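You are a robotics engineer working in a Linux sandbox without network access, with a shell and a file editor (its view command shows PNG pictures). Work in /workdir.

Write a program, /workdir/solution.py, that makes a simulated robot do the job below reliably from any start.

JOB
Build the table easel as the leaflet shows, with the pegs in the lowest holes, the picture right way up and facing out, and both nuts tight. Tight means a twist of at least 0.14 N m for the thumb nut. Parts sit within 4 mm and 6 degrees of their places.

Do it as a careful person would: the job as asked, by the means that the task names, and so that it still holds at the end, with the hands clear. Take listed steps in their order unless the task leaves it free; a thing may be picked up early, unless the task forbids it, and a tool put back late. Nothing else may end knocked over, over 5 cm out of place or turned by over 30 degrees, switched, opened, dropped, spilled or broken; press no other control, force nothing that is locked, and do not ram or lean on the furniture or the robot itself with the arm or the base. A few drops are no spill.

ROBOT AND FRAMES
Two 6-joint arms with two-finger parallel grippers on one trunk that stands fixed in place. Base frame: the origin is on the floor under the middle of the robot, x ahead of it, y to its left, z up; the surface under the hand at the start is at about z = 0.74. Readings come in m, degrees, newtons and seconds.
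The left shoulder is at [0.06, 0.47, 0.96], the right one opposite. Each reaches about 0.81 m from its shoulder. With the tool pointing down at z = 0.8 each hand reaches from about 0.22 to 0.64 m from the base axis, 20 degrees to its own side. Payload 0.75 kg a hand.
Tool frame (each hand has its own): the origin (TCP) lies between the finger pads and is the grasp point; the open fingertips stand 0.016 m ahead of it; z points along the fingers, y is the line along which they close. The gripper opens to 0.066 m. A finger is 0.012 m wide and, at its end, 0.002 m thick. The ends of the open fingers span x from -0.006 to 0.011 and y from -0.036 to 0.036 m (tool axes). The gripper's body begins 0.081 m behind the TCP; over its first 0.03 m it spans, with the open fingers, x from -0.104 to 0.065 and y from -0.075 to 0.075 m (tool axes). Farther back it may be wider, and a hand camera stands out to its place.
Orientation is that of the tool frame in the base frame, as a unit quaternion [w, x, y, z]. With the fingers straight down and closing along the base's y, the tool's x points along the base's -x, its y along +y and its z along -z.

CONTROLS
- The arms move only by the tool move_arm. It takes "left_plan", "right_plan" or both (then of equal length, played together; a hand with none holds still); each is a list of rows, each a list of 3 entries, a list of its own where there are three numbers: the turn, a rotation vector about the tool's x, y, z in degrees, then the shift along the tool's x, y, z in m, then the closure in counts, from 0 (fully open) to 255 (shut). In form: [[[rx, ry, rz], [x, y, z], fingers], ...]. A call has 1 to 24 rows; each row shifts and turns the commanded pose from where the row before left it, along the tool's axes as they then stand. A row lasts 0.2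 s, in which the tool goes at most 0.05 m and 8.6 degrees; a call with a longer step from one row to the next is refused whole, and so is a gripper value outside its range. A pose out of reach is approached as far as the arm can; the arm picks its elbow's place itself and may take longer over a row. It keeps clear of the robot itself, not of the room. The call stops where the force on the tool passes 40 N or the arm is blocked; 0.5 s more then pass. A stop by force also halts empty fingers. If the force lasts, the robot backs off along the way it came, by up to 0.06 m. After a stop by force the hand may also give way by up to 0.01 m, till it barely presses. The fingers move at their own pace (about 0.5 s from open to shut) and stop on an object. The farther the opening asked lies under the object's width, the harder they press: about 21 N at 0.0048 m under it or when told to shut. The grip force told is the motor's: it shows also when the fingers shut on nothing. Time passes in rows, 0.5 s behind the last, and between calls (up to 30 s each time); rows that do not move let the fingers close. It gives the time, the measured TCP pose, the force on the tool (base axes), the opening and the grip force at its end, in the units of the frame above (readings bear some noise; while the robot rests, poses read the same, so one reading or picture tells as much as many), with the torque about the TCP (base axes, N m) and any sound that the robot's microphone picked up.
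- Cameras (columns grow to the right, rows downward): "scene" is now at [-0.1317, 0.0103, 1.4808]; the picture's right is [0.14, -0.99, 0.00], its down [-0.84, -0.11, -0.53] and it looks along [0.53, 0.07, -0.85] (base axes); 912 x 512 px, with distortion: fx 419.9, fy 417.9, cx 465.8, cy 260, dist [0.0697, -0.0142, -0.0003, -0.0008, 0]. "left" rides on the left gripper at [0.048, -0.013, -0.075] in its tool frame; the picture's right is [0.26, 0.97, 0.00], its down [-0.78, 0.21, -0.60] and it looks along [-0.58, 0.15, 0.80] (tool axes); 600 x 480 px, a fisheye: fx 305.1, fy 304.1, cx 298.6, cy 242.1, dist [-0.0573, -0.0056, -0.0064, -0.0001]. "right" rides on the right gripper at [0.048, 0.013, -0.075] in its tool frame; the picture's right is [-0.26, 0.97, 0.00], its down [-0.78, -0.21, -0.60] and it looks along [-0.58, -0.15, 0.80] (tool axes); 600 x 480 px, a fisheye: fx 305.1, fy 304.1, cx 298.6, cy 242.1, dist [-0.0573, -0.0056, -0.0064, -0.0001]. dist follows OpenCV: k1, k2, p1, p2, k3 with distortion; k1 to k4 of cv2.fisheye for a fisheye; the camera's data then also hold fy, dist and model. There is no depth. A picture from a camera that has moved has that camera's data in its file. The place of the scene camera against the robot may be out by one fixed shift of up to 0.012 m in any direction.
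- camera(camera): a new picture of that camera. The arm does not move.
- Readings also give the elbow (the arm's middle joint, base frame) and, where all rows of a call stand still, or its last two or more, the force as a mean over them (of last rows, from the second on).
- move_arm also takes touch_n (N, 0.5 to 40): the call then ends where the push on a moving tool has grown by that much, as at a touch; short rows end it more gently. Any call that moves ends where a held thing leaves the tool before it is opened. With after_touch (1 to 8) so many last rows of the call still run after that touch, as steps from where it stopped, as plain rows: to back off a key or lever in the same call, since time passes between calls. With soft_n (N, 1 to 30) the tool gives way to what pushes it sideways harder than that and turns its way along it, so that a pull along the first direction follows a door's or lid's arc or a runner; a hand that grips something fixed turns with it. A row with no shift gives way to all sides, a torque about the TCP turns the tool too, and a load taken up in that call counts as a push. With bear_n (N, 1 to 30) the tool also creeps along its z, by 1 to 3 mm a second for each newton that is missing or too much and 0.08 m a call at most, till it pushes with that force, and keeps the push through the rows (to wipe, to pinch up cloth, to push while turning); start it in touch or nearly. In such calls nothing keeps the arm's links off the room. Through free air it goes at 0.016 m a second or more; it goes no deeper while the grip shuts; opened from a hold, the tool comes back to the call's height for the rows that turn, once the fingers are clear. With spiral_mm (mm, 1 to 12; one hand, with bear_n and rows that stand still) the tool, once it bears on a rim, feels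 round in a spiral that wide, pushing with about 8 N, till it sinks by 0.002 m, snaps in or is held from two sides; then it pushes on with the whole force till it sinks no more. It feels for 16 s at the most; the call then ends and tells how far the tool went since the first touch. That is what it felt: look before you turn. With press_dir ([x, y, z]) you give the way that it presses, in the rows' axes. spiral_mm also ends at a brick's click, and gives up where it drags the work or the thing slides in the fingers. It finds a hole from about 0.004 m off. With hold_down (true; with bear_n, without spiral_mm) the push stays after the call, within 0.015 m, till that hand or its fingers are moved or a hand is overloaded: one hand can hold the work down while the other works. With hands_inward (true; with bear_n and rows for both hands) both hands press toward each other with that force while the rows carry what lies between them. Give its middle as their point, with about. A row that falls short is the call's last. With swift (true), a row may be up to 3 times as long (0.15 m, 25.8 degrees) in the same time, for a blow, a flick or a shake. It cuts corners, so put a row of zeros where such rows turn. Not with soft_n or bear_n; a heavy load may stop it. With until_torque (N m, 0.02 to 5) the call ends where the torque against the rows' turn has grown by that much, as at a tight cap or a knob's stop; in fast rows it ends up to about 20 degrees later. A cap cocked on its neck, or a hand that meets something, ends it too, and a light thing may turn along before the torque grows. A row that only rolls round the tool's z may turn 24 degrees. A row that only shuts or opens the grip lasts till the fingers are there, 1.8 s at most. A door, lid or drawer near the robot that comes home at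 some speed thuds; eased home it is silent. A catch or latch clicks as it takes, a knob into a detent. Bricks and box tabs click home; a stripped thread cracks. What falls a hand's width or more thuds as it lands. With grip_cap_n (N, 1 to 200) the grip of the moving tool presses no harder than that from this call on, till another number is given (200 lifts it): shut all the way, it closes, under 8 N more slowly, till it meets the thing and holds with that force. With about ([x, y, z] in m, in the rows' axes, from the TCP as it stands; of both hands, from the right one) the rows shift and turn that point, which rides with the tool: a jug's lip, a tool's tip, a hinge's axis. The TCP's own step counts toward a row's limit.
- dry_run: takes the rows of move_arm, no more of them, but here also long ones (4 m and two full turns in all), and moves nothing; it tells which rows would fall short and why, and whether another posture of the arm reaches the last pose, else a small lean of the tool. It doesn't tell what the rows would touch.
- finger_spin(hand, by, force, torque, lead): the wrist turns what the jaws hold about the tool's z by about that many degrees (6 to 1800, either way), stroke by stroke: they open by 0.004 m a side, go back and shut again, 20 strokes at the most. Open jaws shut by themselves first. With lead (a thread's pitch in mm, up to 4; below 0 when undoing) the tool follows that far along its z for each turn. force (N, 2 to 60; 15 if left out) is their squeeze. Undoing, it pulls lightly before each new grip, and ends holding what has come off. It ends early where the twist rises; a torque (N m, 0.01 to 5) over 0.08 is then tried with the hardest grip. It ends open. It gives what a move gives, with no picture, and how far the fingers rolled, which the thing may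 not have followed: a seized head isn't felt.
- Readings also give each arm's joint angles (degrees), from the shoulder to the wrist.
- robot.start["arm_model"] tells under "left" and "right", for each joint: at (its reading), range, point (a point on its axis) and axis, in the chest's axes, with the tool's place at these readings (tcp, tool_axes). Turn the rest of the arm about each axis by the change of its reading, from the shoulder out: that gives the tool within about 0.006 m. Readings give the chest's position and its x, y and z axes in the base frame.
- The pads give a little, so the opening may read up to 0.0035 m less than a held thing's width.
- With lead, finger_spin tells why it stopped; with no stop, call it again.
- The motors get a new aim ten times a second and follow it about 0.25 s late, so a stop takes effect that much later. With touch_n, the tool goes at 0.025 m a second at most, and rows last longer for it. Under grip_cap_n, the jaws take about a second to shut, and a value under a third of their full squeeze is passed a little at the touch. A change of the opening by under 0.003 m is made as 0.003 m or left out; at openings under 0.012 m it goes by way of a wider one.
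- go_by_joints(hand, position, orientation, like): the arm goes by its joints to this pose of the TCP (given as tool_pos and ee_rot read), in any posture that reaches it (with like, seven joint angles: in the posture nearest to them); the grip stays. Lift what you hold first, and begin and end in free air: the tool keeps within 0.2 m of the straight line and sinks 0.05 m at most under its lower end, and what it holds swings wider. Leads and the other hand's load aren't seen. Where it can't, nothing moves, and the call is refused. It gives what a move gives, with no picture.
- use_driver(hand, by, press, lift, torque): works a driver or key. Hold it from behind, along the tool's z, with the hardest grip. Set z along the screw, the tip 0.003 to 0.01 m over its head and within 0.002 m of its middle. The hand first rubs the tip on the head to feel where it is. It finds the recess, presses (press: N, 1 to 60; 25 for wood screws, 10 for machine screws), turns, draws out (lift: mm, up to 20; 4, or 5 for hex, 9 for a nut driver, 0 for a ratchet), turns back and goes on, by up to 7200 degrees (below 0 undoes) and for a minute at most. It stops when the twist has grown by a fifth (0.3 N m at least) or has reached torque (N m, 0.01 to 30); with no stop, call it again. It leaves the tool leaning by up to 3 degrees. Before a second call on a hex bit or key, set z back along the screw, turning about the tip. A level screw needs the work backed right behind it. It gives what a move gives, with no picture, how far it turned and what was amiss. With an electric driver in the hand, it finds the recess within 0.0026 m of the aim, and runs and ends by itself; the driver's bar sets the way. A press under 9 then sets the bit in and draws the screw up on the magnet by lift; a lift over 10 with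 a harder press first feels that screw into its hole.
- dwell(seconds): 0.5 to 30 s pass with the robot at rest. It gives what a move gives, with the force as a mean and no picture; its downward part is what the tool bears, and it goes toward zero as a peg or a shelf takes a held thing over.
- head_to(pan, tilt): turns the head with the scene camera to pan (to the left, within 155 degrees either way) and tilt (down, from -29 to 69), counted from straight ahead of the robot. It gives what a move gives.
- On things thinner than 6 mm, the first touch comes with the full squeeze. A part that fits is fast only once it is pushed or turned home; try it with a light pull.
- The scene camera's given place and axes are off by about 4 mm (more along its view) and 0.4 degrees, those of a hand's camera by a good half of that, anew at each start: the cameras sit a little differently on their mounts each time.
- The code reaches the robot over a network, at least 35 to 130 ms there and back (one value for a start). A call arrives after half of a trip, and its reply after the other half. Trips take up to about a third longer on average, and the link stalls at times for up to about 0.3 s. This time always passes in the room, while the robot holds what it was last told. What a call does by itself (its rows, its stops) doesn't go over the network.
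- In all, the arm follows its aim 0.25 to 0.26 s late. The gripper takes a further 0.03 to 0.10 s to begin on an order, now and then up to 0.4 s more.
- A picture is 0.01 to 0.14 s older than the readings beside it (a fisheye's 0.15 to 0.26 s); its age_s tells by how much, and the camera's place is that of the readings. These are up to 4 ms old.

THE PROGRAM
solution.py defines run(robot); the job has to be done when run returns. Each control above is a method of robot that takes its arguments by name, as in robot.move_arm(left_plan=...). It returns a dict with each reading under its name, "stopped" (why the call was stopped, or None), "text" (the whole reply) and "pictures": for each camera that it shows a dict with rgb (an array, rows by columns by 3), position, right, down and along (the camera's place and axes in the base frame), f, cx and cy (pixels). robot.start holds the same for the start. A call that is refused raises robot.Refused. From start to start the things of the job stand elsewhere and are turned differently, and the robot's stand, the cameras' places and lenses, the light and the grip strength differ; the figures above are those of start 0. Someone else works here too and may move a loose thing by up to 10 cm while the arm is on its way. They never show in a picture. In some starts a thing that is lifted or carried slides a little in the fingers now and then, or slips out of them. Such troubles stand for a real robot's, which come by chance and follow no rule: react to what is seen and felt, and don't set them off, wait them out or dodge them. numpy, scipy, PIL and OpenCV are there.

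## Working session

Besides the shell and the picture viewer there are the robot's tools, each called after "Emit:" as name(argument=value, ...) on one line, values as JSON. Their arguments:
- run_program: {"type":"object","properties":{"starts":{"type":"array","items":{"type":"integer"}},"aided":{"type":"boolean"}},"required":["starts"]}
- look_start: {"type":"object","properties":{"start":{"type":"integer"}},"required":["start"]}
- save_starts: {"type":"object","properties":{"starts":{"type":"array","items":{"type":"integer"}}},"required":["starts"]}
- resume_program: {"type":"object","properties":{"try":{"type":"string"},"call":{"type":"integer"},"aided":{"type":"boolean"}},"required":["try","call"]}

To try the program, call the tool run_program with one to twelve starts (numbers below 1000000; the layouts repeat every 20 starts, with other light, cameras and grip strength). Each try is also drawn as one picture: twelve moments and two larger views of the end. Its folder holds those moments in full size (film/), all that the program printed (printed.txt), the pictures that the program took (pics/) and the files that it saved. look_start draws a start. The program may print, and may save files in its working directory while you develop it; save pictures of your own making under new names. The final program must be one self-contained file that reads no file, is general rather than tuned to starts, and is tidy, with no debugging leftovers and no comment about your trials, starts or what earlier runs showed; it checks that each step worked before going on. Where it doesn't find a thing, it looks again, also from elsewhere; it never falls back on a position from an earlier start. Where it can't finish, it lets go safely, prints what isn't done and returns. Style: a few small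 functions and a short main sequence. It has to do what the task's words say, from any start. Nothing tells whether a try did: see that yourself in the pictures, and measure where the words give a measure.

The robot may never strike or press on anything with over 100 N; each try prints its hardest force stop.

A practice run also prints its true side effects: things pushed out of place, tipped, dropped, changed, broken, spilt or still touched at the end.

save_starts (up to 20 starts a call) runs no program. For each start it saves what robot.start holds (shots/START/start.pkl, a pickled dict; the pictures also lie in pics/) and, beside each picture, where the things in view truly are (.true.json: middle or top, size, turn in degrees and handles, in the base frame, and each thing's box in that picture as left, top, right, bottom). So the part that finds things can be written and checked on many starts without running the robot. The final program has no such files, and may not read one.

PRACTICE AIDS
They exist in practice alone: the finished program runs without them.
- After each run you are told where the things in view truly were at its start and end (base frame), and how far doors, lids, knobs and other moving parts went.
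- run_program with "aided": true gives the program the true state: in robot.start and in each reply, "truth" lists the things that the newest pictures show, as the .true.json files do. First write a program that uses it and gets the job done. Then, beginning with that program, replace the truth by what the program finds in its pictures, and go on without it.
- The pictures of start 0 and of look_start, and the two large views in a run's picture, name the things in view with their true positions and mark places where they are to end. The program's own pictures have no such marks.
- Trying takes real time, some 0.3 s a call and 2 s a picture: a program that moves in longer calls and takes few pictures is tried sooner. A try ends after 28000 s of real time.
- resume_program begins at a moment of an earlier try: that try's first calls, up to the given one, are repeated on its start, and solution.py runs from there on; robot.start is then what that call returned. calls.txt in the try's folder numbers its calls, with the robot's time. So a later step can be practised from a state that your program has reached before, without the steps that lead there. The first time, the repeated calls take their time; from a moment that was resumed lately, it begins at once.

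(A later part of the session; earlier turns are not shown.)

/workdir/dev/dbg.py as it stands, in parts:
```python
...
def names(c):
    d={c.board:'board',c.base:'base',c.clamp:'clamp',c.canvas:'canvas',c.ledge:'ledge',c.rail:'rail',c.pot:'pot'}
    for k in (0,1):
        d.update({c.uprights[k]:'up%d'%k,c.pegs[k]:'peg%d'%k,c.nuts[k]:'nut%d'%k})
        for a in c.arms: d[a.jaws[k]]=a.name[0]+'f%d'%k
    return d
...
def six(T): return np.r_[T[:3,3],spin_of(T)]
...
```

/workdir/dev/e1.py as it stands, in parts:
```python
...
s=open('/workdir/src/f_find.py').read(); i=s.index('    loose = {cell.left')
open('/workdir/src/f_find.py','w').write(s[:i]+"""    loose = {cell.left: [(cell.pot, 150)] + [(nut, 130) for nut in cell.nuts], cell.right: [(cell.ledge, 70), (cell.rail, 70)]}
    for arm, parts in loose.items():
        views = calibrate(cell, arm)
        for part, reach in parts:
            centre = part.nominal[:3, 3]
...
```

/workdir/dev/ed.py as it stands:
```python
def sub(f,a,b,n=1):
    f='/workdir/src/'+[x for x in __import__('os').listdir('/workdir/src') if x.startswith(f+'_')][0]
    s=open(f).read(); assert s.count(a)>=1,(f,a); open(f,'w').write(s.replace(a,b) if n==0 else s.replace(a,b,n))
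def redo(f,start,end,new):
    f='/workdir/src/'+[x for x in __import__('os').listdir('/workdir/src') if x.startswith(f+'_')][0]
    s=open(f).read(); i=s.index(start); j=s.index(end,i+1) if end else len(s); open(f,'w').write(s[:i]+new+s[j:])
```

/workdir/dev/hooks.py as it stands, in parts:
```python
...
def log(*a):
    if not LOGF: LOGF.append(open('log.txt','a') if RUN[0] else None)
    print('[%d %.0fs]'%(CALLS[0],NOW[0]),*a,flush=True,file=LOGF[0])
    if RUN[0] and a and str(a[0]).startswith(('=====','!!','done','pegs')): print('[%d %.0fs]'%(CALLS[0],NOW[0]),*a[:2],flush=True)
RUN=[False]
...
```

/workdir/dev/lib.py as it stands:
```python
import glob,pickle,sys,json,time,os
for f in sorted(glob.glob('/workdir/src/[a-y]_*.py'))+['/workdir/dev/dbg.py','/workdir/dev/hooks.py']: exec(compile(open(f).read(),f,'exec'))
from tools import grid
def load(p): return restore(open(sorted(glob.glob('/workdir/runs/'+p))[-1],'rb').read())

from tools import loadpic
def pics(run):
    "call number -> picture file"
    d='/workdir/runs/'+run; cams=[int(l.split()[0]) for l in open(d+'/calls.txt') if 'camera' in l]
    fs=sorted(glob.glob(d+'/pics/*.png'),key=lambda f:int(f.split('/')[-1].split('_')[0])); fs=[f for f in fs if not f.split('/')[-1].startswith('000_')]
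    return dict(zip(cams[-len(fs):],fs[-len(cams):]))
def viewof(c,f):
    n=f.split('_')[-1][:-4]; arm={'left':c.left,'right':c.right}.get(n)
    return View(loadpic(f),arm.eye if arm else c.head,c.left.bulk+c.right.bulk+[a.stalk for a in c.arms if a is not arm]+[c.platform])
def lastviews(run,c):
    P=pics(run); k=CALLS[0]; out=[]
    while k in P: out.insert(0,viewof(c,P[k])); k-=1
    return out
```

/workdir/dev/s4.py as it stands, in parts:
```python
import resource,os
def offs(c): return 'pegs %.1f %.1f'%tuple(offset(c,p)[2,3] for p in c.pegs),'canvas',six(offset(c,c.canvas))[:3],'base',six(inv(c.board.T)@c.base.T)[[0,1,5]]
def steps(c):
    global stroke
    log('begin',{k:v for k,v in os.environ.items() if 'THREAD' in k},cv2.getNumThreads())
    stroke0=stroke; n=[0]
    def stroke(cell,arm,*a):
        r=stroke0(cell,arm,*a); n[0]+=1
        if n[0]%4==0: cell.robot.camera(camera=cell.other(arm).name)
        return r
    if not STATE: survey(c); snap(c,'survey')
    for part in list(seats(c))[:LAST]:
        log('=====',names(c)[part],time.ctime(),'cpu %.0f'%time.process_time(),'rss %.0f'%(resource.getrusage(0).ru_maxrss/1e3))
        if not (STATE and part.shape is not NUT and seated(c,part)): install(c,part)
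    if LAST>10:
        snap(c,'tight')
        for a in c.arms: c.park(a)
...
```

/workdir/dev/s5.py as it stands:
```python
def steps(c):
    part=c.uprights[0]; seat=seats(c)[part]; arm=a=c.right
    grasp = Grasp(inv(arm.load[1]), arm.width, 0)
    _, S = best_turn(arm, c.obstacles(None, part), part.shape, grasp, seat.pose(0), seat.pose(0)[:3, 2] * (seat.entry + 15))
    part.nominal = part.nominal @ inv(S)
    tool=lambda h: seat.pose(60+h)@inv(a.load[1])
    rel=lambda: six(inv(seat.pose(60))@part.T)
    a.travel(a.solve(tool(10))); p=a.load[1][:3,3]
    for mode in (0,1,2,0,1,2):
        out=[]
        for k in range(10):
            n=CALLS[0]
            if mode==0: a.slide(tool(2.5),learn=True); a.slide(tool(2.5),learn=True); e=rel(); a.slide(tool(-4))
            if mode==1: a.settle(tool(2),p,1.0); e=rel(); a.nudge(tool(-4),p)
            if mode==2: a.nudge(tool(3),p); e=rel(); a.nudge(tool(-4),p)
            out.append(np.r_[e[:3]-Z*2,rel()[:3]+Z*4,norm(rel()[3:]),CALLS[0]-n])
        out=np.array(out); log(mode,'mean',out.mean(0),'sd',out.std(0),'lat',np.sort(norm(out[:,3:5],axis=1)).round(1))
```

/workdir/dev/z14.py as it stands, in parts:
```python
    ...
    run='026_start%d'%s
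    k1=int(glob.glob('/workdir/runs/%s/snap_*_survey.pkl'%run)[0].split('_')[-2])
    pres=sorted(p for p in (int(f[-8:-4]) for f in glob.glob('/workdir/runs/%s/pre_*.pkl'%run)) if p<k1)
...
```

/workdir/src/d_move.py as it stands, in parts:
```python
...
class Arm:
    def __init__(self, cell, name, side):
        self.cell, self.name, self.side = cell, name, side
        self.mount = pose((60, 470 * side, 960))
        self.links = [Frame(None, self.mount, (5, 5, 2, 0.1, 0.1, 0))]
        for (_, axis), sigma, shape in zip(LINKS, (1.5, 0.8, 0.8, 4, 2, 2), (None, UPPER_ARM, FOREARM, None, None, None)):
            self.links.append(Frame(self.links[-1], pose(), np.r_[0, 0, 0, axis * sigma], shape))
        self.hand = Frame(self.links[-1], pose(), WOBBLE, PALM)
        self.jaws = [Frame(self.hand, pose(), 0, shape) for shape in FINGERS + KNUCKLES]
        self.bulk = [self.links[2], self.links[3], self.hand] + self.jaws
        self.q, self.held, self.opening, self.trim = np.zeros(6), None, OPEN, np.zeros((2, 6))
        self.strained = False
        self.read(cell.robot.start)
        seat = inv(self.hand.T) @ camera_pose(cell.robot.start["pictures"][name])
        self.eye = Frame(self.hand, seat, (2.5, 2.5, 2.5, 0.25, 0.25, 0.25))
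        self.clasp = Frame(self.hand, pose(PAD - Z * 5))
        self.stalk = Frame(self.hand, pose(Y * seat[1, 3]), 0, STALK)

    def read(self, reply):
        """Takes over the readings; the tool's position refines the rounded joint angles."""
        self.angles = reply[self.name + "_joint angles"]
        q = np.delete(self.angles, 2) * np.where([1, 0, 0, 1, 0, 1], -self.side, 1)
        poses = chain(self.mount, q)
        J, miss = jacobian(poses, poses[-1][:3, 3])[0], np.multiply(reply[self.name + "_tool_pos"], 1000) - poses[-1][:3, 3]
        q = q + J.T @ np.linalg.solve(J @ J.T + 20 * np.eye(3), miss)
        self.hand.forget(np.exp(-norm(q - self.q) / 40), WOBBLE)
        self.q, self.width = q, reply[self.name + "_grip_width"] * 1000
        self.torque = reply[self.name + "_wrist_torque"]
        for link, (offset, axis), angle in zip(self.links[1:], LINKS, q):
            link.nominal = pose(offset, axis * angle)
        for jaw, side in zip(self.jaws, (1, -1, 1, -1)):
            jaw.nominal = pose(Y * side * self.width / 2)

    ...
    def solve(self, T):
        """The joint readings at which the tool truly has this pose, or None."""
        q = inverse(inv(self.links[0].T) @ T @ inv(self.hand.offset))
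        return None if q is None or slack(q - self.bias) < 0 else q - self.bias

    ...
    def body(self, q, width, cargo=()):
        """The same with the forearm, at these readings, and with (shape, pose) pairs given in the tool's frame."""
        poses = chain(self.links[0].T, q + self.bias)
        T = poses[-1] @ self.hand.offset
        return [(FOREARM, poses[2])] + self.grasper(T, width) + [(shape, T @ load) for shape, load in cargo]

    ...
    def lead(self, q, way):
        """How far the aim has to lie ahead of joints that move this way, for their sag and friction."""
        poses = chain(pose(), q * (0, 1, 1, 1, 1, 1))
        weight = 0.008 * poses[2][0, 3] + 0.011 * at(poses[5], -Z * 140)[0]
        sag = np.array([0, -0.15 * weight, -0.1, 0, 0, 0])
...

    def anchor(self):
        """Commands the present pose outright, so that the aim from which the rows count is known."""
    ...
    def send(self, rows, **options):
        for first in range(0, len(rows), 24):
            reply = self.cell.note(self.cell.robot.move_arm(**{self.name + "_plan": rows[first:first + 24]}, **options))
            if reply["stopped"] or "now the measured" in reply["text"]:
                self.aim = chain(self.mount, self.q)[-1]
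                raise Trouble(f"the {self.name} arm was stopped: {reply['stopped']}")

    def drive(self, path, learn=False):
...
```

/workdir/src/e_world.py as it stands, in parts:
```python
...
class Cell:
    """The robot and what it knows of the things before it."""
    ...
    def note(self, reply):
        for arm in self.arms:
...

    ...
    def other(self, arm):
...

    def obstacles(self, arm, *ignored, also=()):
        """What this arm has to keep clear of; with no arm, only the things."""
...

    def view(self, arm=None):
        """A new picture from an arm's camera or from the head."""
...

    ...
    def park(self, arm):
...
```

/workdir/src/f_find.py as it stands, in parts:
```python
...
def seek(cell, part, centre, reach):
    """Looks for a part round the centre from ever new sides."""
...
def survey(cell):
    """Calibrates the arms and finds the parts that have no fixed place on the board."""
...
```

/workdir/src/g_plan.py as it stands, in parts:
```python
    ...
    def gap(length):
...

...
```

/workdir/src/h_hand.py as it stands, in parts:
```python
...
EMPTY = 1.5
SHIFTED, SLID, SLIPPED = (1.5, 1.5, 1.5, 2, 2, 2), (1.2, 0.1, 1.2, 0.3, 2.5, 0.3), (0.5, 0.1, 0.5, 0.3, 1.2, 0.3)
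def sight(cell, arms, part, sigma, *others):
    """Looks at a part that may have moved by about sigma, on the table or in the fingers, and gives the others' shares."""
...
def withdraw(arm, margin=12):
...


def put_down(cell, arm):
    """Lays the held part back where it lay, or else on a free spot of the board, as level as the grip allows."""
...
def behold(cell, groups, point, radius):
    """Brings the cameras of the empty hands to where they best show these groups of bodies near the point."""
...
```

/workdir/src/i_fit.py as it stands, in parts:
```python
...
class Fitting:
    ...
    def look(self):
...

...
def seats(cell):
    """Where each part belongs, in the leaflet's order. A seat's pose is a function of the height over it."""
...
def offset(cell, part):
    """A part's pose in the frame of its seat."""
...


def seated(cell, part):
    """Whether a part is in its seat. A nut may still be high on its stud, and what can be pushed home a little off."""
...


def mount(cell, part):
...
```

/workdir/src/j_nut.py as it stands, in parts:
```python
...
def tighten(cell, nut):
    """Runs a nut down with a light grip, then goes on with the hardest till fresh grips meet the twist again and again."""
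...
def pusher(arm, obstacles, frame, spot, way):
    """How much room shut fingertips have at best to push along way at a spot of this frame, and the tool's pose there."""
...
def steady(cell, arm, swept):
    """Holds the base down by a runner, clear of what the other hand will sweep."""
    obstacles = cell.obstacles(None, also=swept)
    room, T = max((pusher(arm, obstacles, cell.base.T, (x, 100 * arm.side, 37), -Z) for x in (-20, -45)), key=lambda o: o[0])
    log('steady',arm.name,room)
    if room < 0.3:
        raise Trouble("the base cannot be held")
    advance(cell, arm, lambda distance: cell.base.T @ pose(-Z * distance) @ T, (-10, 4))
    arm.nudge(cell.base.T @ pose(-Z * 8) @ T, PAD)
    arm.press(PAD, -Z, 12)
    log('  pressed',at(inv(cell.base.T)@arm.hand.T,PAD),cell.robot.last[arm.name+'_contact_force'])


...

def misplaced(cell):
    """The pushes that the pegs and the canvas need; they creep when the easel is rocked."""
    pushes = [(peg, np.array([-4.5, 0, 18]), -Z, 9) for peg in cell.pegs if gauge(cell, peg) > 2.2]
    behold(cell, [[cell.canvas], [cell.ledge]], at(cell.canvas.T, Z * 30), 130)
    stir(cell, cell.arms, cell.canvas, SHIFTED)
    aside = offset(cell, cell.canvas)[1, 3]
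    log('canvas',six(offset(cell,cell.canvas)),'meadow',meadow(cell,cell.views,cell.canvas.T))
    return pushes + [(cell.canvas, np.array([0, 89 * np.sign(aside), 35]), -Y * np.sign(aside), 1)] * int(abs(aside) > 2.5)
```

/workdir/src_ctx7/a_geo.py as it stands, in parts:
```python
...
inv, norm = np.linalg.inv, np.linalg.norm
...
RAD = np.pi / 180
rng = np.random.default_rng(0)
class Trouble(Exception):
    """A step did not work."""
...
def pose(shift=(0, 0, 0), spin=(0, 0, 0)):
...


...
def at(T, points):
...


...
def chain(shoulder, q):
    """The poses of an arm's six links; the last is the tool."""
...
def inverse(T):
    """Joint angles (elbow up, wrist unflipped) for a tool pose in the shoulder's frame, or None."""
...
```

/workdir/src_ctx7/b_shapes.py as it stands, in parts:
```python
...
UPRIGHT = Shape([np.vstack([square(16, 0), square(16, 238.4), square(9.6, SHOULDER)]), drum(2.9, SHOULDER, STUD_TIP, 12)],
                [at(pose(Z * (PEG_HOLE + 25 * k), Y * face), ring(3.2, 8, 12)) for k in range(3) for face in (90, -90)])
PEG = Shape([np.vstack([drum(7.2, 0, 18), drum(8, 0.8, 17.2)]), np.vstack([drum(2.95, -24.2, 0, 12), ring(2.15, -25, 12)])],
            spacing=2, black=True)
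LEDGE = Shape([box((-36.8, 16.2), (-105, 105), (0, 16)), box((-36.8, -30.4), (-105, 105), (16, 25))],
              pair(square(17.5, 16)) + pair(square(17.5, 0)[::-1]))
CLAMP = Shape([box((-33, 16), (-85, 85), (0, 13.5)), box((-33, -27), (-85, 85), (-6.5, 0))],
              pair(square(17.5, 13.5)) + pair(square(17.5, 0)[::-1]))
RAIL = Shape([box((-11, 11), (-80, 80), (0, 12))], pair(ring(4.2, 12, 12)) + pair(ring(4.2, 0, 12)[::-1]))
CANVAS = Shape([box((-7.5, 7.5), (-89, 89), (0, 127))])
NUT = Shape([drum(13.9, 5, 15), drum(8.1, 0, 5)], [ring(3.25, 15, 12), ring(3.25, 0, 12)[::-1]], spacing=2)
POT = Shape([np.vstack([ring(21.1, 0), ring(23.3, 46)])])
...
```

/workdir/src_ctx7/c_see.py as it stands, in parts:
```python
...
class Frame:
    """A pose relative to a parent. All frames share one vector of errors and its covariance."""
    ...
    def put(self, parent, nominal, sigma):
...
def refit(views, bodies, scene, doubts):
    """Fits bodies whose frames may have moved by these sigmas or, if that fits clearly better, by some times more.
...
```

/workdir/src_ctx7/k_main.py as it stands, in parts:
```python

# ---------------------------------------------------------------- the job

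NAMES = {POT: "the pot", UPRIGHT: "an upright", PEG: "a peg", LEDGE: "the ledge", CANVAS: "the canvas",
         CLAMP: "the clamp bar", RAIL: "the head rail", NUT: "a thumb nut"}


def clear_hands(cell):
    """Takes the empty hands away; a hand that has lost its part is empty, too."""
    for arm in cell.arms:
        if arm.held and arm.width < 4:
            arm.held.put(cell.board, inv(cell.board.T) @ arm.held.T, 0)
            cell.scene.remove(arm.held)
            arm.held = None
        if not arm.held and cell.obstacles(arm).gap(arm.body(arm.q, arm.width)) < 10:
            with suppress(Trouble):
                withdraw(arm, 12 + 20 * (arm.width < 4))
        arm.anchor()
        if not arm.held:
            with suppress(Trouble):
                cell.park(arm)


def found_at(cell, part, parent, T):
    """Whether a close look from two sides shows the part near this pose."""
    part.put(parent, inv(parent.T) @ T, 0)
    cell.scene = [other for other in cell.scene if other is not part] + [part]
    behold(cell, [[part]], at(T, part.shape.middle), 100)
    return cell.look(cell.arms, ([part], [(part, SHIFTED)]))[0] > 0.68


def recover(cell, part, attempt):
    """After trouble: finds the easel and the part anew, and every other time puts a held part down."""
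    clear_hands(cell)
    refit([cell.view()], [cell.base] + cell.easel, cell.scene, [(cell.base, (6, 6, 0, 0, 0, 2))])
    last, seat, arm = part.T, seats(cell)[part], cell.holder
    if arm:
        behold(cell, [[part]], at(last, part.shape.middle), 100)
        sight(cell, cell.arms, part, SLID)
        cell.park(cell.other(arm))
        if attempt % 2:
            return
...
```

```bash
cd /workdir/dev && cat > e3.py <<'EOF'
from ed import *
sub('j','''def misplaced(cell):
    """The pushes that the pegs and the canvas need; they creep when the easel is rocked."""
    pushes = [(peg, np.array([-4.5, 0, 18]), -Z, 9) for peg in cell.pegs if gauge(cell, peg) > 2.2]''','''def misplaced(cell, tolerance):
    """The pushes that the pegs and the canvas need; they creep when the easel is rocked."""
    pushes = [(peg, np.array([-4.5, 0, 18]), -Z, 9) for peg in cell.pegs if gauge(cell, peg) > tolerance]''')
sub('j','int(abs(aside) > 2.5)','int(abs(aside) > tolerance)')
sub('d','''        for first in range(0, len(rows), 24):
            reply = self.cell.note(self.cell.robot.move_arm(**{self.name + "_plan": rows[first:first + 24]}, **options))
            if reply["stopped"] or "now the measured" in reply["text"]:
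''','''        for first in range(0, len(rows), 24):
            reply = {"stopped": "refused"}
            with suppress(self.cell.robot.Refused):
                reply = self.cell.note(self.cell.robot.move_arm(**{self.name + "_plan": rows[first:first + 24]}, **options))
            if reply["stopped"] or "now the measured" in reply["text"]:
''')
open('/workdir/src/k_main.py','w').write('''

# ---------------------------------------------------------------- the job

NAMES = {POT: "the pot", UPRIGHT: "an upright", PEG: "a peg", LEDGE: "the ledge", CANVAS: "the canvas",
         CLAMP: "the clamp bar", RAIL: "the head rail", NUT: "a thumb nut"}


def clear_hands(cell):
    """Takes the empty hands away; a hand that has lost its part is empty, too."""
    for arm in cell.arms:
        if arm.held and arm.width < EMPTY:
            arm.held.put(cell.board, inv(cell.board.T) @ arm.held.T, 0)
            cell.scene.remove(arm.held)
            arm.held = None
        if not arm.held and cell.obstacles(arm).gap(arm.body(arm.q, arm.width)) < 10:
            with suppress(Trouble):
                withdraw(arm, max(12, 34 - arm.width) * (arm.width > EMPTY))
        arm.anchor()
    for arm in cell.arms:
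        if not arm.held:
            with suppress(Trouble):
                cell.park(arm)


def start_afresh(cell):
    """After trouble: clears the hands and finds the easel anew."""
    clear_hands(cell)
    refit([cell.view()], [cell.base] + cell.easel, cell.scene, [(cell.base, (6, 6, 0, 0, 0, 2))])


def found_at(cell, part, parent, T):
    """Whether a close look from two sides shows the part near this pose."""
    part.put(parent, inv(parent.T) @ T, 0)
    cell.scene = [other for other in cell.scene if other is not part] + [part]
    behold(cell, [[part]], at(T, part.shape.middle), 100)
    return cell.look(cell.arms, ([part], [(part, SHIFTED)]))[0] > 0.68


def recover(cell, part, attempt):
    """Finds a part anew: in the hand, where it was last, in its seat or nearby. Every other time a held part is put down."""
    start_afresh(cell)
    last, seat, arm = part.T, seats(cell)[part], cell.holder
    if arm:
        behold(cell, [[part]], at(last, part.shape.middle), 100)
        sight(cell, cell.arms, part, SLID)
        cell.park(cell.other(arm))
        if attempt % 2:
            return
        put_down(cell, arm)
        last = part.T
    places = [(part.parent, last)] * (part in cell.scene)
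    if norm(offset(cell, part)[:2, 3]) < 12:
        places.append((seat.bearer, seat.pose(6 * (part.shape is NUT))))
    if not any(found_at(cell, part, *place) for place in places):
        part.put(cell.board, inv(cell.board.T) @ last, 0)
        seek(cell, part, at(inv(cell.board.T) @ last, part.shape.middle) + rng.normal(size=3) * 15 * (attempt - 1), 140)


def install(cell, part):
    """Puts a part in its place, in several attempts if need be."""
    for attempt in range(8):
        try:
            if attempt or part not in cell.scene:
                recover(cell, part, attempt)
            if not seated(cell, part):
                mount(cell, part)
            snap(cell,names(cell)[part])
            if part.shape is NUT:
                tighten(cell, part)
            return
        except Trouble as trouble:
            print(f"Trouble with {NAMES[part.shape]}: {trouble}.")
            log('TROUBLE',trouble); snap(cell,'trouble')
    raise Trouble(f"{NAMES[part.shape]} could not be {'put on and tightened' if part.shape is NUT else 'put in'}")


def true_up(cell):
    """Pushes back what has crept till it measures right, and checks the picture."""
    for tolerance in (2.2, 2.6, 3, 3.4, 3.8):
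        try:
            pushes = misplaced(cell, tolerance)
            if not pushes:
                if meadow(cell, cell.views, cell.canvas.T) < 0.05:
                    print("Not done: the picture does not show the right way up.")
                return
            for push in pushes:
                shove(cell, *push)
        except Trouble as trouble:
            print(f"Trouble with truing up: {trouble}.")
            log('TROUBLE',trouble); snap(cell,'trouble')
            start_afresh(cell)


def finish(cell):
    """Puts down what is still held, takes the hands away and tells what is not in its place."""
    for _ in range(3):
        clear_hands(cell)
        if not cell.holder:
            break
        with suppress(Trouble):
            put_down(cell, cell.holder)
    for part in seats(cell):
        T = offset(cell, part)
        if part not in cell.easel or abs(T[:3, 3]).max() > 4 or T[2, 2] < np.cos(6 * RAD):
            print(f"Not done: {NAMES[part.shape]} is not in its place.")


def run(robot):
    Frame.error, Frame.cov = np.zeros(0), np.zeros((0, 0))
    cell = Cell(robot)
    try:
        survey(cell)
        for part in seats(cell):
            install(cell, part)
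        true_up(cell)
    except Trouble as trouble:
        print(f"Not done: {trouble}.")
    finish(cell)
''')
open('/workdir/dev/s5.py','w').write('''import resource,os
def steps(c):
    if not STATE: survey(c); snap(c,'survey')
    try:
        for part in list(seats(c))[:LAST]:
            log('=====',names(c)[part],time.ctime(),'cpu %.0f'%time.process_time(),'rss %.0f'%(resource.getrusage(0).ru_maxrss/1e3))
            if not (STATE and part.shape is not NUT and seated(c,part)): install(c,part)
        log('===== true',time.ctime()); snap(c,'tight')
        true_up(c)
    except Trouble as trouble: print('Not done:',trouble); log('GAVE UP',trouble)
    finish(c)
    for p in seats(c): log('  end',names(c)[p],six(offset(c,p)))
    c.robot.camera(camera='scene')
    log('done',time.ctime())
LAST=11
''')
EOF
python e3.py
cat > dry.py <<'EOF'
"kinematic dry run from a survey snapshot: dry.py RUN"
from lib import *
import inspect,traceback
class Fake:
    class Refused(Exception): pass
    def __init__(s,c):
        s.c=c; s.aim={a.name:chain(a.mount,a.q)[-1] for a in c.arms}; s.w={a.name:a.width for a in c.arms}; s.t=0; s.tq=np.zeros(3); s.last=None
    def reply(s):
        r={'stopped':None,'text':'','t':s.t}
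        for a in s.c.arms:
            q=inverse(inv(a.mount)@s.aim[a.name]); 
            if q is None: q=a.q
            q=q-a.lead(q,np.zeros(6))+a.trim[0]
            r[a.name+'_joint angles']=list(np.insert(q*np.where([1,0,0,1,0,1],-a.side,1),2,0)); r[a.name+'_tool_pos']=chain(a.mount,q)[-1][:3,3]/1000
            r[a.name+'_grip_width']=s.w[a.name]/1000; r[a.name+'_wrist_torque']=s.tq.copy(); r[a.name+'_contact_force']=[0,0,0]
        s.last=r; NOW[0]=s.t; CALLS[0]+=1
        return r
    def move_arm(s,left_plan=None,right_plan=None,**k):
        n='left' if left_plan else 'right'; rows=left_plan or right_plan; assert len(rows)<=24
        st={f.function:f.frame.f_locals for f in inspect.stack(0)}
        for sp,sh,cl in rows:
            assert norm(sp)<=8.6 and norm(sh)<=0.05
            s.aim[n]=s.aim[n]@pose(np.multiply(sh,1000),sp)
        s.t+=0.2*len(rows)+0.6
        if 'grip' in st:
            s.t+=0.6
            if cl<255: s.w[n]=66*(1-cl/255); s.tq=np.zeros(3)
            elif 'pick' in st: s.w[n]=st['pick']['grasp'].width-1.5
            elif 'regrip' in st: s.w[n]=26
            elif 'enter' not in st: s.w[n]=0
        elif 'stroke' in st and 'regrip' not in st and 'follow' in st:
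            nut=st['stroke']['nut']; h=offset(s.c,nut)[2,3]; nut.nominal=nut.nominal@pose(-Z*min(h,len(st['follow']['poses'])*7.5/360))
            if h<0.01: s.tq=nut.T[:3,2]*0.3
        return s.reply()
    def dwell(s,seconds): s.t+=seconds; return s.reply()
    def go_by_joints(s,hand,position,orientation,like):
        w,x,y,z=orientation; s.aim[hand]=pose(np.multiply(position,1000),Rotation.from_quat([x,y,z,w]).as_rotvec()/RAD); return s.reply()
    def camera(s,camera): s.t+=0.1; return {'pictures':s.c.lenses}
def fit(views,bodies,scene): return {b:(0.9,100) for b in bodies}
def snap(*a): pass
def meadow(*a): return 0.3
sys.argv.append('')
c=load(sys.argv[1]+'/snap_*_survey.pkl'); c.taken_from=[]; c.robot=Fake(c); c.note(c.robot.reply())
for a in c.arms: a.anchor()
Arm.lead=lambda s,q,way: np.zeros(6)
for a in c.arms: a.trim*=0; a.anchor()
STATE=None; survey=lambda c:None
shove0=shove
def shove(cell,part,spot,way,beyond):
    shove0(cell,part,spot,way,beyond); DONE.append(part)
    if part is cell.canvas: part.nominal=inv(part.parent.T)@seats(cell)[part].pose(0)@inv(part.offset)
DONE=[]
gauge0=gauge
def gauge(cell,peg):
    gauge0(cell,peg); peg.nominal=inv(peg.parent.T)@seats(cell)[peg].pose(0)@inv(peg.offset)
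    if not DONE: cell.canvas.nominal=cell.canvas.nominal@pose(Y*2*(1 if int(sys.argv[1].split('start')[1])%2 else -1))
    return 0 if peg in DONE else 5
exec(open('s5.py').read())
t0=time.time(); steps(c); print('cpu',time.time()-t0)
EOF
export OMP_NUM_THREADS=1; (python dry.py 026_start0 > /tmp/dry0.txt 2>&1 &) ; timeout 560 python dry.py 026_start5 > /tmp/dry5.txt 2>&1; grep -v "    at \|    fk \|   seen\|regrip\|stroke\|felt" /tmp/dry5.txt | cut -c1-200 | tail -90
```

```text
[83 0s] ===== pot Mon Dec 28 11:52:46 2026 cpu 1 rss 94
[83 0s] plan pot 9.608014050573242 [('left', array([ 3., -2., 30.]), array([ 0.6, -0.4, -0.7]))]
Trouble with the pot: it is not where it was.
[88 9s] TROUBLE it is not where it was
[115 73s] locate pot 0.66 [-66.27 382.46  -0.     0.     0.    -0.  ]
[118 80s] locate pot 0.66 [-66.27 382.46  -0.     0.     0.    -0.  ]
[122 88s] locate pot 0.66 [-66.27 382.46  -0.     0.     0.    -0.  ]
[126 99s] locate pot 0.66 [-66.27 382.46  -0.     0.     0.    -0.  ]
[130 111s] locate pot 0.66 [-66.27 382.46  -0.     0.     0.    -0.  ]
Trouble with the pot: it is not to be found.
[130 111s] TROUBLE it is not to be found
[143 135s] locate pot 0.66 [-59.8  379.65   0.     0.     0.    -0.  ]
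[146 139s] locate pot 0.66 [-59.8  379.65   0.     0.     0.    -0.  ]
[150 149s] locate pot 0.66 [-59.8  379.65   0.     0.     0.    -0.  ]
[154 161s] locate pot 0.66 [-59.8  379.65   0.     0.     0.    -0.  ]
[159 175s] locate pot 0.66 [-59.8  379.65   0.     0.     0.    -0.  ]
Trouble with the pot: it is not to be found.
[159 175s] TROUBLE it is not to be found
[172 203s] locate pot 0.66 [-93.88 394.57  -0.     0.     0.    -0.  ]
[178 223s] locate pot 0.66 [-93.88 394.57  -0.     0.     0.    -0.  ]
[182 233s] locate pot 0.66 [-93.88 394.57  -0.     0.     0.    -0.  ]
[185 238s] locate pot 0.66 [-93.88 394.57  -0.     0.     0.    -0.  ]
[189 247s] locate pot 0.66 [-93.88 394.57  -0.     0.     0.    -0.  ]
Trouble with the pot: it is not to be found.
[189 247s] TROUBLE it is not to be found
[202 274s] locate pot 0.66 [-25.98 480.69  -9.     0.     0.    -0.  ]
[205 280s] locate pot 0.66 [-25.98 480.69  -9.     0.     0.    -0.  ]
[209 287s] locate pot 0.66 [-25.98 480.69  -9.     0.     0.    -0.  ]
[212 294s] locate pot 0.66 [-25.98 480.69  -9.     0.     0.    -0.  ]
[215 299s] locate pot 0.66 [-25.98 480.69  -9.     0.     0.    -0.  ]
Trouble with the pot: it is not to be found.
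[215 299s] TROUBLE it is not to be found
[228 327s] locate pot 0.66 [ -3.19 481.06  -9.     0.     0.    -0.  ]
[232 336s] locate pot 0.66 [ -3.19 481.06  -9.     0.     0.    -0.  ]
[235 342s] locate pot 0.66 [ -3.19 481.06  -9.     0.     0.    -0.  ]
[238 348s] locate pot 0.66 [ -3.19 481.06  -9.     0.     0.    -0.  ]
[241 353s] locate pot 0.66 [ -3.19 481.06  -9.     0.     0.    -0.  ]
Trouble with the pot: it is not to be found.
[241 353s] TROUBLE it is not to be found
[253 378s] locate pot 0.66 [-192.03  397.16   -9.      0.      0.     -0.  ]
[257 388s] locate pot 0.66 [-192.03  397.16   -9.      0.      0.     -0.  ]
[260 395s] locate pot 0.66 [-192.03  397.16   -9.      0.      0.     -0.  ]
[264 403s] locate pot 0.66 [-192.03  397.16   -9.      0.      0.     -0.  ]
[267 409s] locate pot 0.66 [-192.03  397.16   -9.      0.      0.     -0.  ]
Trouble with the pot: it is not to be found.
[267 409s] TROUBLE it is not to be found
[280 432s] locate pot 0.66 [-147.8   436.55   -9.      0.      0.     -0.  ]
[283 438s] locate pot 0.66 [-147.8   436.55   -9.      0.      0.     -0.  ]
[286 442s] locate pot 0.66 [-147.8   436.55   -9.      0.      0.     -0.  ]
[290 451s] locate pot 0.66 [-147.8   436.55   -9.      0.      0.     -0.  ]
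[293 458s] locate pot 0.66 [-147.8   436.55   -9.      0.      0.     -0.  ]
Trouble with the pot: it is not to be found.
[293 458s] TROUBLE it is not to be found
Not done: the pot could not be put in
[293 458s] GAVE UP the pot could not be put in
Not done: the pot is not in its place.
Not done: an upright is not in its place.
Not done: an upright is not in its place.
Not done: a peg is not in its place.
Not done: a peg is not in its place.
Not done: the ledge is not in its place.
Not done: the canvas is not in its place.
Not done: the clamp bar is not in its place.
Not done: the head rail is not in its place.
Not done: a thumb nut is not in its place.
Not done: a thumb nut is not in its place.
[297 462s]   end pot [123.03 410.67  -9.45 -18.34   0.5   -0.72]
[297 462s]   end up0 [ 82.07 225.64  16.96   0.09 -98.01  -0.03]
[297 462s]   end up1 [ 82.03 155.59  16.84  -0.2  -97.93   0.16]
[297 462s]   end peg0 [ 22.52 122.2  -14.8   -0.01  86.     0.15]
[297 462s]   end peg1 [ 22.61 128.46 -15.6   -0.03  85.92  -0.3 ]
[297 462s]   end ledge [ -20.71 -455.46  136.36    0.24   89.92   -0.03]
[297 462s]   end canvas [  -1.94 -455.85  -91.34    0.05   89.62    0.12]
[297 462s]   end clamp [  -9.17 -455.89  -89.68   -0.11   89.88    0.14]
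[297 462s]   end rail [  -9.17 -455.78 -185.68 -126.27   -0.46 -128.02]
[297 462s]   end nut0 [ -20.57  178.98 -120.51    0.45   89.95    1.41]
[297 462s]   end nut1 [-20.21  47.21  -8.97   0.31  89.74   0.03]
[297 462s] done Mon Dec 28 11:55:32 2026
cpu 166.84743666648865
```

```bash
cd /workdir/dev && pkill -f dry.py; sed -i 's/^from lib import \*/exec(open("lib.py").read())/' dry.py && export OMP_NUM_THREADS=1; (timeout 560 python dry.py 026_start0 > /tmp/dry0.txt 2>&1 &) ; timeout 560 python dry.py 026_start5 > /tmp/dry5.txt 2>&1; grep -v "    at \|    fk \|   seen\|regrip\|stroke\|felt" /tmp/dry5.txt | cut -c1-200 | tail -90
```

```text
[211 230s] plan peg0 18.44748271020522 [('left', array([-3.,  0.,  8.]), array([-0.7,  0. , -0.7]))]
[252 304s] final -3.0 [-0.07 -0.05  0.  ] [-0.    0.   -0.01] base [30.   -0.39  0.13  0.02  0.03 -0.06]
[252 304s] ===== peg1 Mon Dec 28 11:56:01 2026 cpu 20 rss 108
[252 304s] plan peg1 16.11033657267559 [('left', array([-4.,  0., 10.]), array([-1. ,  0. , -0.3]))]
[293 383s] final -2.9 [-0.04 -0.03  0.  ] [-0.    0.01 -0.  ] base [30.   -0.39  0.13  0.02  0.03 -0.06]
[293 383s] ===== ledge Mon Dec 28 11:56:05 2026 cpu 24 rss 108
[293 383s] plan ledge 27.444191394253938 [('right', array([-10.,   0.,   6.]), array([ 0.,  0., -1.])), ('left', array([-10.,  87.,   8.]), array([ 0. , -1. , -0.3]))]
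[361 521s] final -2.7 [ 0.26 -0.13 -0.  ] [-0.01 -0.04 -0.  ] base [30.   -0.39  0.13  0.02  0.03 -0.06]
[361 521s] ===== canvas Mon Dec 28 11:56:21 2026 cpu 41 rss 108
[361 521s] plan canvas 19.742513323446044 [('right', array([  0., -77., 110.]), array([ 0. ,  0.9, -0.5]))]
[396 586s] final -2.0 [ 1.26 -0.06 -0.  ] [ 0.  -0.3 -0.5] base [30.   -0.39  0.13  0.02  0.03 -0.06]
[396 586s] ===== clamp Mon Dec 28 11:56:24 2026 cpu 44 rss 108
[396 586s] plan clamp 27.144522139878134 [('right', array([-8.,  2.,  5.]), array([ 0. ,  0.7, -0.7])), ('left', array([-8., 72.,  6.]), array([ 0. , -1. , -0.3]))]
[455 697s] final -3.0 [ 0.42 -0.    0.  ] [ 0.01 -0.09  0.37] base [30.   -0.39  0.13  0.02  0.03 -0.06]
[455 697s] ===== rail Mon Dec 28 11:56:46 2026 cpu 65 rss 108
[455 697s] plan rail 26.228035833388546 [('right', array([ 0., -2.,  4.]), array([ 0. , -0.5, -0.9])), ('left', array([ -0., -67.,   6.]), array([ 0. ,  1. , -0.3]))]
[512 813s] final -1.7 [ 1.02 -0.   -0.  ] [0.36 0.21 0.84] base [30.   -0.39  0.13  0.02  0.03 -0.06]
[512 813s] ===== nut0 Mon Dec 28 11:57:06 2026 cpu 85 rss 108
[512 813s] plan nut0 25.454506642702306 [('left', array([ 1., -0.,  7.]), array([ 0.2, -0.1, -1. ])), ('right', array([ 2.,  3., 11.]), array([ 0.5,  0.9, -0.1]))]
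[562 908s] final 4.6 [-0.01  0.01 -0.  ] [ 0.  0. -0.] base [30.   -0.39  0.13  0.02  0.03 -0.06]
[562 908s] swing right 90.0 lean 54
[731 1182s] ===== nut1 Mon Dec 28 11:57:14 2026 cpu 93 rss 108
[731 1182s] plan nut1 16.785792867679852 [('left', array([3., 2., 9.]), array([ 0.7,  0.4, -0.6]))]
[762 1241s] final 4.6 [0.08 0.11 0.  ] [ 0.35  0.4  -0.01] base [30.   -0.39  0.13  0.02  0.03 -0.06]
[762 1241s] swing left 67.5 lean 66
[972 1553s] ===== true Mon Dec 28 11:57:19 2026
[977 1563s] gauge peg0 40 [ 0. -0.  4.] 45
[982 1573s] gauge peg1 40 [0. 0. 4.] 45
[993 1603s] canvas [ 1.3   3.94 -1.99  0.   -0.3  -0.5 ] meadow 0.3
[993 1603s] shove peg0 0.13099906962648428 right (array([-0.12, -0.17, -0.98]), array([ 0.08,  0.98, -0.18]))
Trouble with truing up: there is no room to push.
[993 1603s] TROUBLE there is no room to push
[1006 1631s] gauge peg0 40 [ 0. -0.  4.] 45
[1011 1641s] gauge peg1 40 [0. 0. 4.] 44
[1023 1675s] canvas [ 1.33  7.94 -1.99  0.   -0.3  -0.5 ] meadow 0.3
[1023 1675s] shove peg0 0.3915278243275695 right (array([ 0.07, -0.04, -1.  ]), array([-1.  ,  0.05, -0.07]))
[1026 1682s] steady left 4.799176265101429
[1031 1690s]   advance left -10 [ 0.09  0.1  -0.02] base [30.   -0.39 -0.06]
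[1033 1692s]   advance left 4 [ 0.17  0.09 -0.03] base [30.   -0.39 -0.06]
[1035 1694s]   pressed [-49.   104.8   17.05] [0, 0, 0]
[1041 1708s]   advance right -22 [-0.04 -0.    0.04] base [30.   -0.39 -0.06]
[1043 1710s]   advance right -14 [ 0.02 -0.03 -0.16] base [30.   -0.39 -0.06]
[1044 1710s]   reached -8 [-0.05 -0.02  8.01] [0, 0, 0]
[1045 1711s]   reached -2 [-0.04 -0.06  2.38] [0, 0, 0]
[1046 1712s]   reached 3 [-0.03 -0.01 -3.33] [0, 0, 0]
[1047 1713s]   reached 9 [-0.04 -0.04 -8.95] [0, 0, 0]
[1049 1716s] shove peg1 0.1715709032255525 left (array([-0.15, -0.01, -0.99]), array([ 0.05, -1.  ,  0.  ]))
Trouble with truing up: there is no room to push.
[1049 1716s] TROUBLE there is no room to push
[1062 1746s] gauge peg0 40 [ 0. -0.  4.] 47
[1067 1756s] gauge peg1 40 [0. 0. 4.] 45
[1077 1783s] canvas [ 1.33  7.94 -1.99  0.   -0.3  -0.5 ] meadow 0.3
[1077 1783s] shove peg1 0.3809950895963522 left (array([-0.1 , -0.01, -1.  ]), array([-0.08,  1.  , -0.  ]))
[1080 1792s] steady right 4.619116093660791
[1087 1809s]   advance right -10 [-0.1  -0.07 -0.02] base [30.   -0.39 -0.06]
[1089 1811s]   advance right 4 [-0.39  0.12 -0.12] base [30.   -0.39 -0.06]
[1091 1813s]   pressed [ -51.17 -103.81   17.69] [0, 0, 0]
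[1097 1827s]   advance left -22 [0.01 0.   0.04] base [30.   -0.39 -0.06]
[1099 1829s]   advance left -14 [-0.03  0.02  0.02] base [30.   -0.39 -0.06]
[1100 1830s]   reached -8 [-0.07 -0.02  8.01] [0, 0, 0]
[1101 1831s]   reached -2 [-0.02 -0.05  2.37] [0, 0, 0]
[1102 1831s]   reached 3 [-0.05 -0.05 -3.31] [0, 0, 0]
[1103 1832s]   reached 9 [-0.02  0.02 -8.95] [0, 0, 0]
[1105 1836s] shove canvas 6.443044188923014 left (array([ 0.19, -0.88, -0.44]), array([0.96, 0.08, 0.25]))
[1108 1846s] steady right 4.952095045804582
[1114 1857s]   advance right -10 [ 0.13 -0.06  0.15] base [30.   -0.39 -0.06]
[1116 1859s]   advance right 4 [ 0.22 -0.13  0.16] base [30.   -0.39 -0.06]
[1118 1861s]   pressed [ -49.82 -105.18   17.29] [0, 0, 0]
[1124 1872s]   advance left -22 [-0.07  0.01 -0.01] base [30.   -0.39 -0.06]
[1126 1874s]   advance left -14 [ 0.   -0.03  0.06] base [30.   -0.39 -0.06]
[1127 1875s]   reached -8 [0.02 7.96 0.09] [0, 0, 0]
[1128 1876s]   reached -5 [-0.01  4.94  0.01] [0, 0, 0]
[1129 1877s]   reached -2 [-0.07  2.   -0.09] [0, 0, 0]
[1130 1877s]   reached 1 [-0.06 -1.09  0.12] [0, 0, 0]
[1137 1894s] gauge peg0 40 [ 0. -0.  4.] 47
[1143 1909s] gauge peg1 40 [0. 0. 4.] 44
[1153 1930s] canvas [ 0.  0.  0.  0. -0. -0.] meadow 0.3
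[1161 1946s]   end pot [-0.03 -0.03 -2.98 -0.    0.   -0.01]
[1161 1946s]   end up0 [ 0.04 -0.05 -3.03 -0.    0.   -0.  ]
[1161 1946s]   end up1 [ 0.03  0.06 -2.99  0.    0.    0.  ]
[1161 1946s]   end peg0 [ 0. -0.  0.  0.  0.  0.]
[1161 1946s]   end peg1 [ 0.  0.  0. -0. -0.  0.]
[1161 1946s]   end ledge [ 0.26 -0.13 -2.68 -0.01 -0.04 -0.  ]
[1161 1946s]   end canvas [ 0.  0.  0.  0. -0. -0.]
[1161 1946s]   end clamp [ 0.41 -0.   -2.98  0.01 -0.09  0.37]
[1161 1946s]   end rail [ 1.02 -0.   -1.68  0.36  0.21  0.84]
[1161 1946s]   end nut0 [-0.01  0.01  0.    0.    0.   -0.  ]
[1161 1946s]   end nut1 [ 0.05  0.14 -0.    0.35  0.4  -0.01]
[1161 1946s] done Mon Dec 28 11:58:05 2026
cpu 144.05953216552734
```

```bash
cd /workdir/dev && grep -v "    at \|    fk \|   seen\|regrip\|stroke\|felt\|reached\|advance\|  end" /tmp/dry0.txt | cut -c1-170 | tail -45; cat > z15.py <<'EOF'
from lib import *
for s in (0,1,2,5,7,13,14,17):
    try: c=load('026_start%d/snap_*_tight.pkl'%s)
    except IndexError: continue
    for p in c.pegs: p.shape=PEG
    for k,p in enumerate(c.pegs):
        ob=c.obstacles(None,p); fr=seats(c)[p].pose(0); o=[]
        for a in c.arms:
            t=time.time(); r,T=pusher(a,ob,fr,np.array([-4.5,0,18]),-Z)
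            if T is not None:
                qs=[a.solve(fr@pose(-Z*d)@T) for d in (-35,2)]; far,near=(a.body(q,0) for q in qs)
                o.append('%s %.1f z%s x%s jaws %.1f bulk %.1f far %.1f slack %.1f %.1f'%(a.name,r,T[:3,2].round(2),T[:3,0].round(1),ob.gap(near[3:]),ob.gap(near[:3]),ob.gap(far),*map(slack,qs)))
        print(s,c.base.T[:2,3].round(),k,' | '.join(o),'%.1fs'%(time.time()-t))
EOF
python z15.py
```

```text
[435 621s] ===== rail Mon Dec 28 11:56:50 2026 cpu 69 rss 107
[435 621s] plan rail 24.94516773055819 [('right', array([ 4., -0.,  6.]), array([1., 0., 0.])), ('left', array([ -0., -25.,   6.]), array([ 0. ,  0.9, -0.4]))]
[489 720s] final -1.4 [ 0.5   0.32 -0.  ] [ 0.11 -0.39  0.88] base [29.91 -0.35  0.13  0.05  0.16 -0.04]
[489 720s] ===== nut0 Mon Dec 28 11:57:07 2026 cpu 86 rss 107
[489 720s] plan nut0 13.320360102230243 [('left', array([-1., -3.,  8.]), array([-0.2, -0.6, -0.7]))]
[521 783s] final 4.4 [-0.05 -0.13 -0.  ] [0.68 0.47 0.26] base [29.91 -0.35  0.13  0.05  0.16 -0.04]
[521 783s] swing right 105.0 lean 36
[676 1039s] ===== nut1 Mon Dec 28 11:57:13 2026 cpu 92 rss 107
[676 1039s] plan nut1 12.105189856986463 [('left', array([1., 2., 8.]), array([ 0.3,  0.4, -0.9]))]
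[709 1098s] final 4.3 [ 0.09 -0.1   0.  ] [0.62 0.58 0.2 ] base [29.91 -0.35  0.13  0.05  0.16 -0.04]
[709 1098s] swing left 150.0 lean 30
[824 1307s] ===== true Mon Dec 28 11:57:19 2026
[829 1317s] gauge peg0 40 [-0.  0.  4.] 44
[834 1330s] gauge peg1 40 [0. 0. 4.] 43
[845 1359s] canvas [ 0.04 -4.02 -1.77  0.    0.    0.  ] meadow 0.3
[845 1359s] shove peg0 0 left False
Trouble with truing up: there is no room to push.
[845 1359s] TROUBLE there is no room to push
[857 1382s] gauge peg0 40 [-0.  0.  4.] 44
[862 1394s] gauge peg1 40 [0. 0. 4.] 43
[870 1408s] canvas [ 0.04 -8.02 -1.77  0.    0.    0.  ] meadow 0.3
[870 1408s] shove peg0 0 left False
Trouble with truing up: there is no room to push.
[870 1408s] TROUBLE there is no room to push
[883 1433s] gauge peg0 40 [-0.  0.  4.] 44
[888 1442s] gauge peg1 40 [0. 0. 4.] 44
[898 1462s] canvas [  0.04 -12.02  -1.77   0.     0.     0.  ] meadow 0.3
[898 1462s] shove peg0 0 left False
Trouble with truing up: there is no room to push.
[898 1462s] TROUBLE there is no room to push
[911 1489s] gauge peg0 40 [-0.  0.  4.] 45
[917 1504s] gauge peg1 40 [0. 0. 4.] 42
[928 1536s] canvas [  0.04 -16.02  -1.77   0.     0.     0.  ] meadow 0.3
[928 1536s] shove peg0 0 left False
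Trouble with truing up: there is no room to push.
[928 1536s] TROUBLE there is no room to push
[941 1566s] gauge peg0 40 [-0.  0.  4.] 44
[946 1579s] gauge peg1 40 [0. 0. 4.] 44
[958 1616s] canvas [  0.04 -20.02  -1.77   0.     0.     0.  ] meadow 0.3
[958 1616s] shove peg0 0 left False
Trouble with truing up: there is no room to push.
[958 1616s] TROUBLE there is no room to push
Not done: the canvas is not in its place.
[968 1635s] done Mon Dec 28 11:57:58 2026
cpu 137.49871158599854
0 [389.  76.] 0 left 1.2 z[-0.14 -0.12 -0.98] x[ 0.1 -1.   0.1] jaws 1.7 bulk 7.5 far 12.8 slack 14.3 14.1 | right 1.3 z[-0.15  0.02 -0.99] x[ 0. -1. -0.] jaws 1.5 bulk 5.5 far 15.0 slack 16.0 15.1 2.0s
0 [389.  76.] 1 left 1.2 z[-0.16 -0.05 -0.99] x[-0.  1. -0.] jaws 2.2 bulk 5.2 far 10.7 slack 19.5 19.3 | right 1.2 z[-0.16  0.11 -0.98] x[0.2 1.  0.1] jaws 1.6 bulk 9.5 far 12.2 slack 8.0 4.7 0.9s
1 [478. -45.] 0 right 1.4 z[-0.15 -0.02 -0.99] x[ 0.1 -1.   0. ] jaws 1.7 bulk 5.6 far 19.8 slack 18.5 17.5 2.4s
1 [478. -45.] 1 left 1.0 z[-0.11 -0.02 -0.99] x[-0.2  1.   0. ] jaws 1.2 bulk 4.2 far 21.3 slack 13.6 11.3 | right 1.0 z[-0.08  0.03 -1.  ] x[ 0. -1. -0.] jaws 2.5 bulk 4.1 far 16.4 slack 11.2 8.1 1.8s
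2 [370. -57.] 0 left 0.2 z[-0.2  -0.23 -0.95] x[-0.2  1.  -0.2] jaws 1.3 bulk 9.6 far 1.4 slack 5.4 3.5 | right 0.7 z[-0.18 -0.13 -0.97] x[ 0.1  1.  -0.2] jaws 1.5 bulk 6.5 far 3.3 slack 19.4 19.0 2.3s
2 [370. -57.] 1 left 1.3 z[-0.12  0.04 -0.99] x[-0.2 -1.  -0. ] jaws 2.0 bulk 5.2 far 6.2 slack 14.5 14.1 | right 0.6 z[-0.17  0.13 -0.98] x[-0.2 -1.  -0.1] jaws 1.1 bulk 9.4 far 5.6 slack 15.4 15.0 1.7s
5 [557. -60.] 0 right 1.5 z[-0.13 -0.01 -0.99] x[ 0.1  1.  -0. ] jaws 1.6 bulk 6.5 far 21.9 slack 18.2 16.7 2.0s
5 [557. -60.] 1 left 2.0 z[ 0.06 -0.28 -0.96] x[-1.  -0.2  0. ] jaws 2.0 bulk 8.2 far 19.2 slack 7.6 4.7 | right 1.8 z[ 0.    0.2  -0.98] x[-1.  0. -0.] jaws 1.8 bulk 11.3 far 16.7 slack 12.8 10.5 1.4s
7 [532. -46.] 0 right 1.5 z[-0.14 -0.09 -0.99] x[-0.1  1.  -0.1] jaws 1.8 bulk 6.8 far 20.4 slack 17.0 15.8 1.9s
7 [532. -46.] 1 left 1.6 z[ 0.03 -0.16 -0.99] x[-1.   0.1 -0. ] jaws 1.8 bulk 8.9 far 16.1 slack 11.8 8.5 | right 1.8 z[ 0.05  0.07 -1.  ] x[-1.  0. -0.] jaws 2.4 bulk 8.1 far 14.6 slack 7.2 3.7 1.2s
13 [523. -55.] 0 right 1.9 z[ 0.04  0.11 -0.99] x[-1.   0.1 -0. ] jaws 3.0 bulk 8.1 far 20.2 slack 4.8 6.1 1.9s
13 [523. -55.] 1 left 2.0 z[ 0.01 -0.06 -1.  ] x[-1. -0. -0.] jaws 2.0 bulk 10.7 far 19.8 slack 9.5 6.3 | right 1.5 z[-0.12  0.14 -0.98] x[-0.1 -1.  -0.1] jaws 3.0 bulk 6.9 far 18.5 slack 11.3 7.8 1.1s
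14 [439.  52.] 0 left 1.3 z[-0.13 -0.05 -0.99] x[ 0.1 -1.   0. ] jaws 1.4 bulk 6.3 far 18.2 slack 13.1 11.3 | right 0.9 z[-0.1  -0.09 -0.99] x[ 0.2 -1.   0.1] jaws 1.6 bulk 4.0 far 14.6 slack 13.7 11.4 2.0s
14 [439.  52.] 1 left 1.6 z[-0.17 -0.03 -0.98] x[-0.1 -1.   0.1] jaws 1.8 bulk 7.7 far 23.2 slack 19.2 18.6 | right 0.9 z[-0.14  0.27 -0.95] x[ 1.   0.  -0.1] jaws 1.4 bulk 6.8 far 12.3 slack 8.7 5.6 0.7s
17 [428. -46.] 0 left 0.1 z[-0.14 -0.3  -0.94] x[-0.2  0.9 -0.3] jaws 1.5 bulk 3.3 far 14.8 slack 7.2 4.8 | right 1.1 z[-0.1  -0.15 -0.98] x[-0.1  1.  -0.1] jaws 2.1 bulk 5.7 far 13.8 slack 18.5 17.7 2.1s
17 [428. -46.] 1 left 1.5 z[-0.14 -0.01 -0.99] x[-0.  1. -0.] jaws 1.6 bulk 8.0 far 19.7 slack 14.5 13.8 | right 1.1 z[-0.11 -0.02 -0.99] x[ 0.2 -1.  -0. ] jaws 1.4 bulk 4.4 far 14.5 slack 12.4 10.0 1.7s
```

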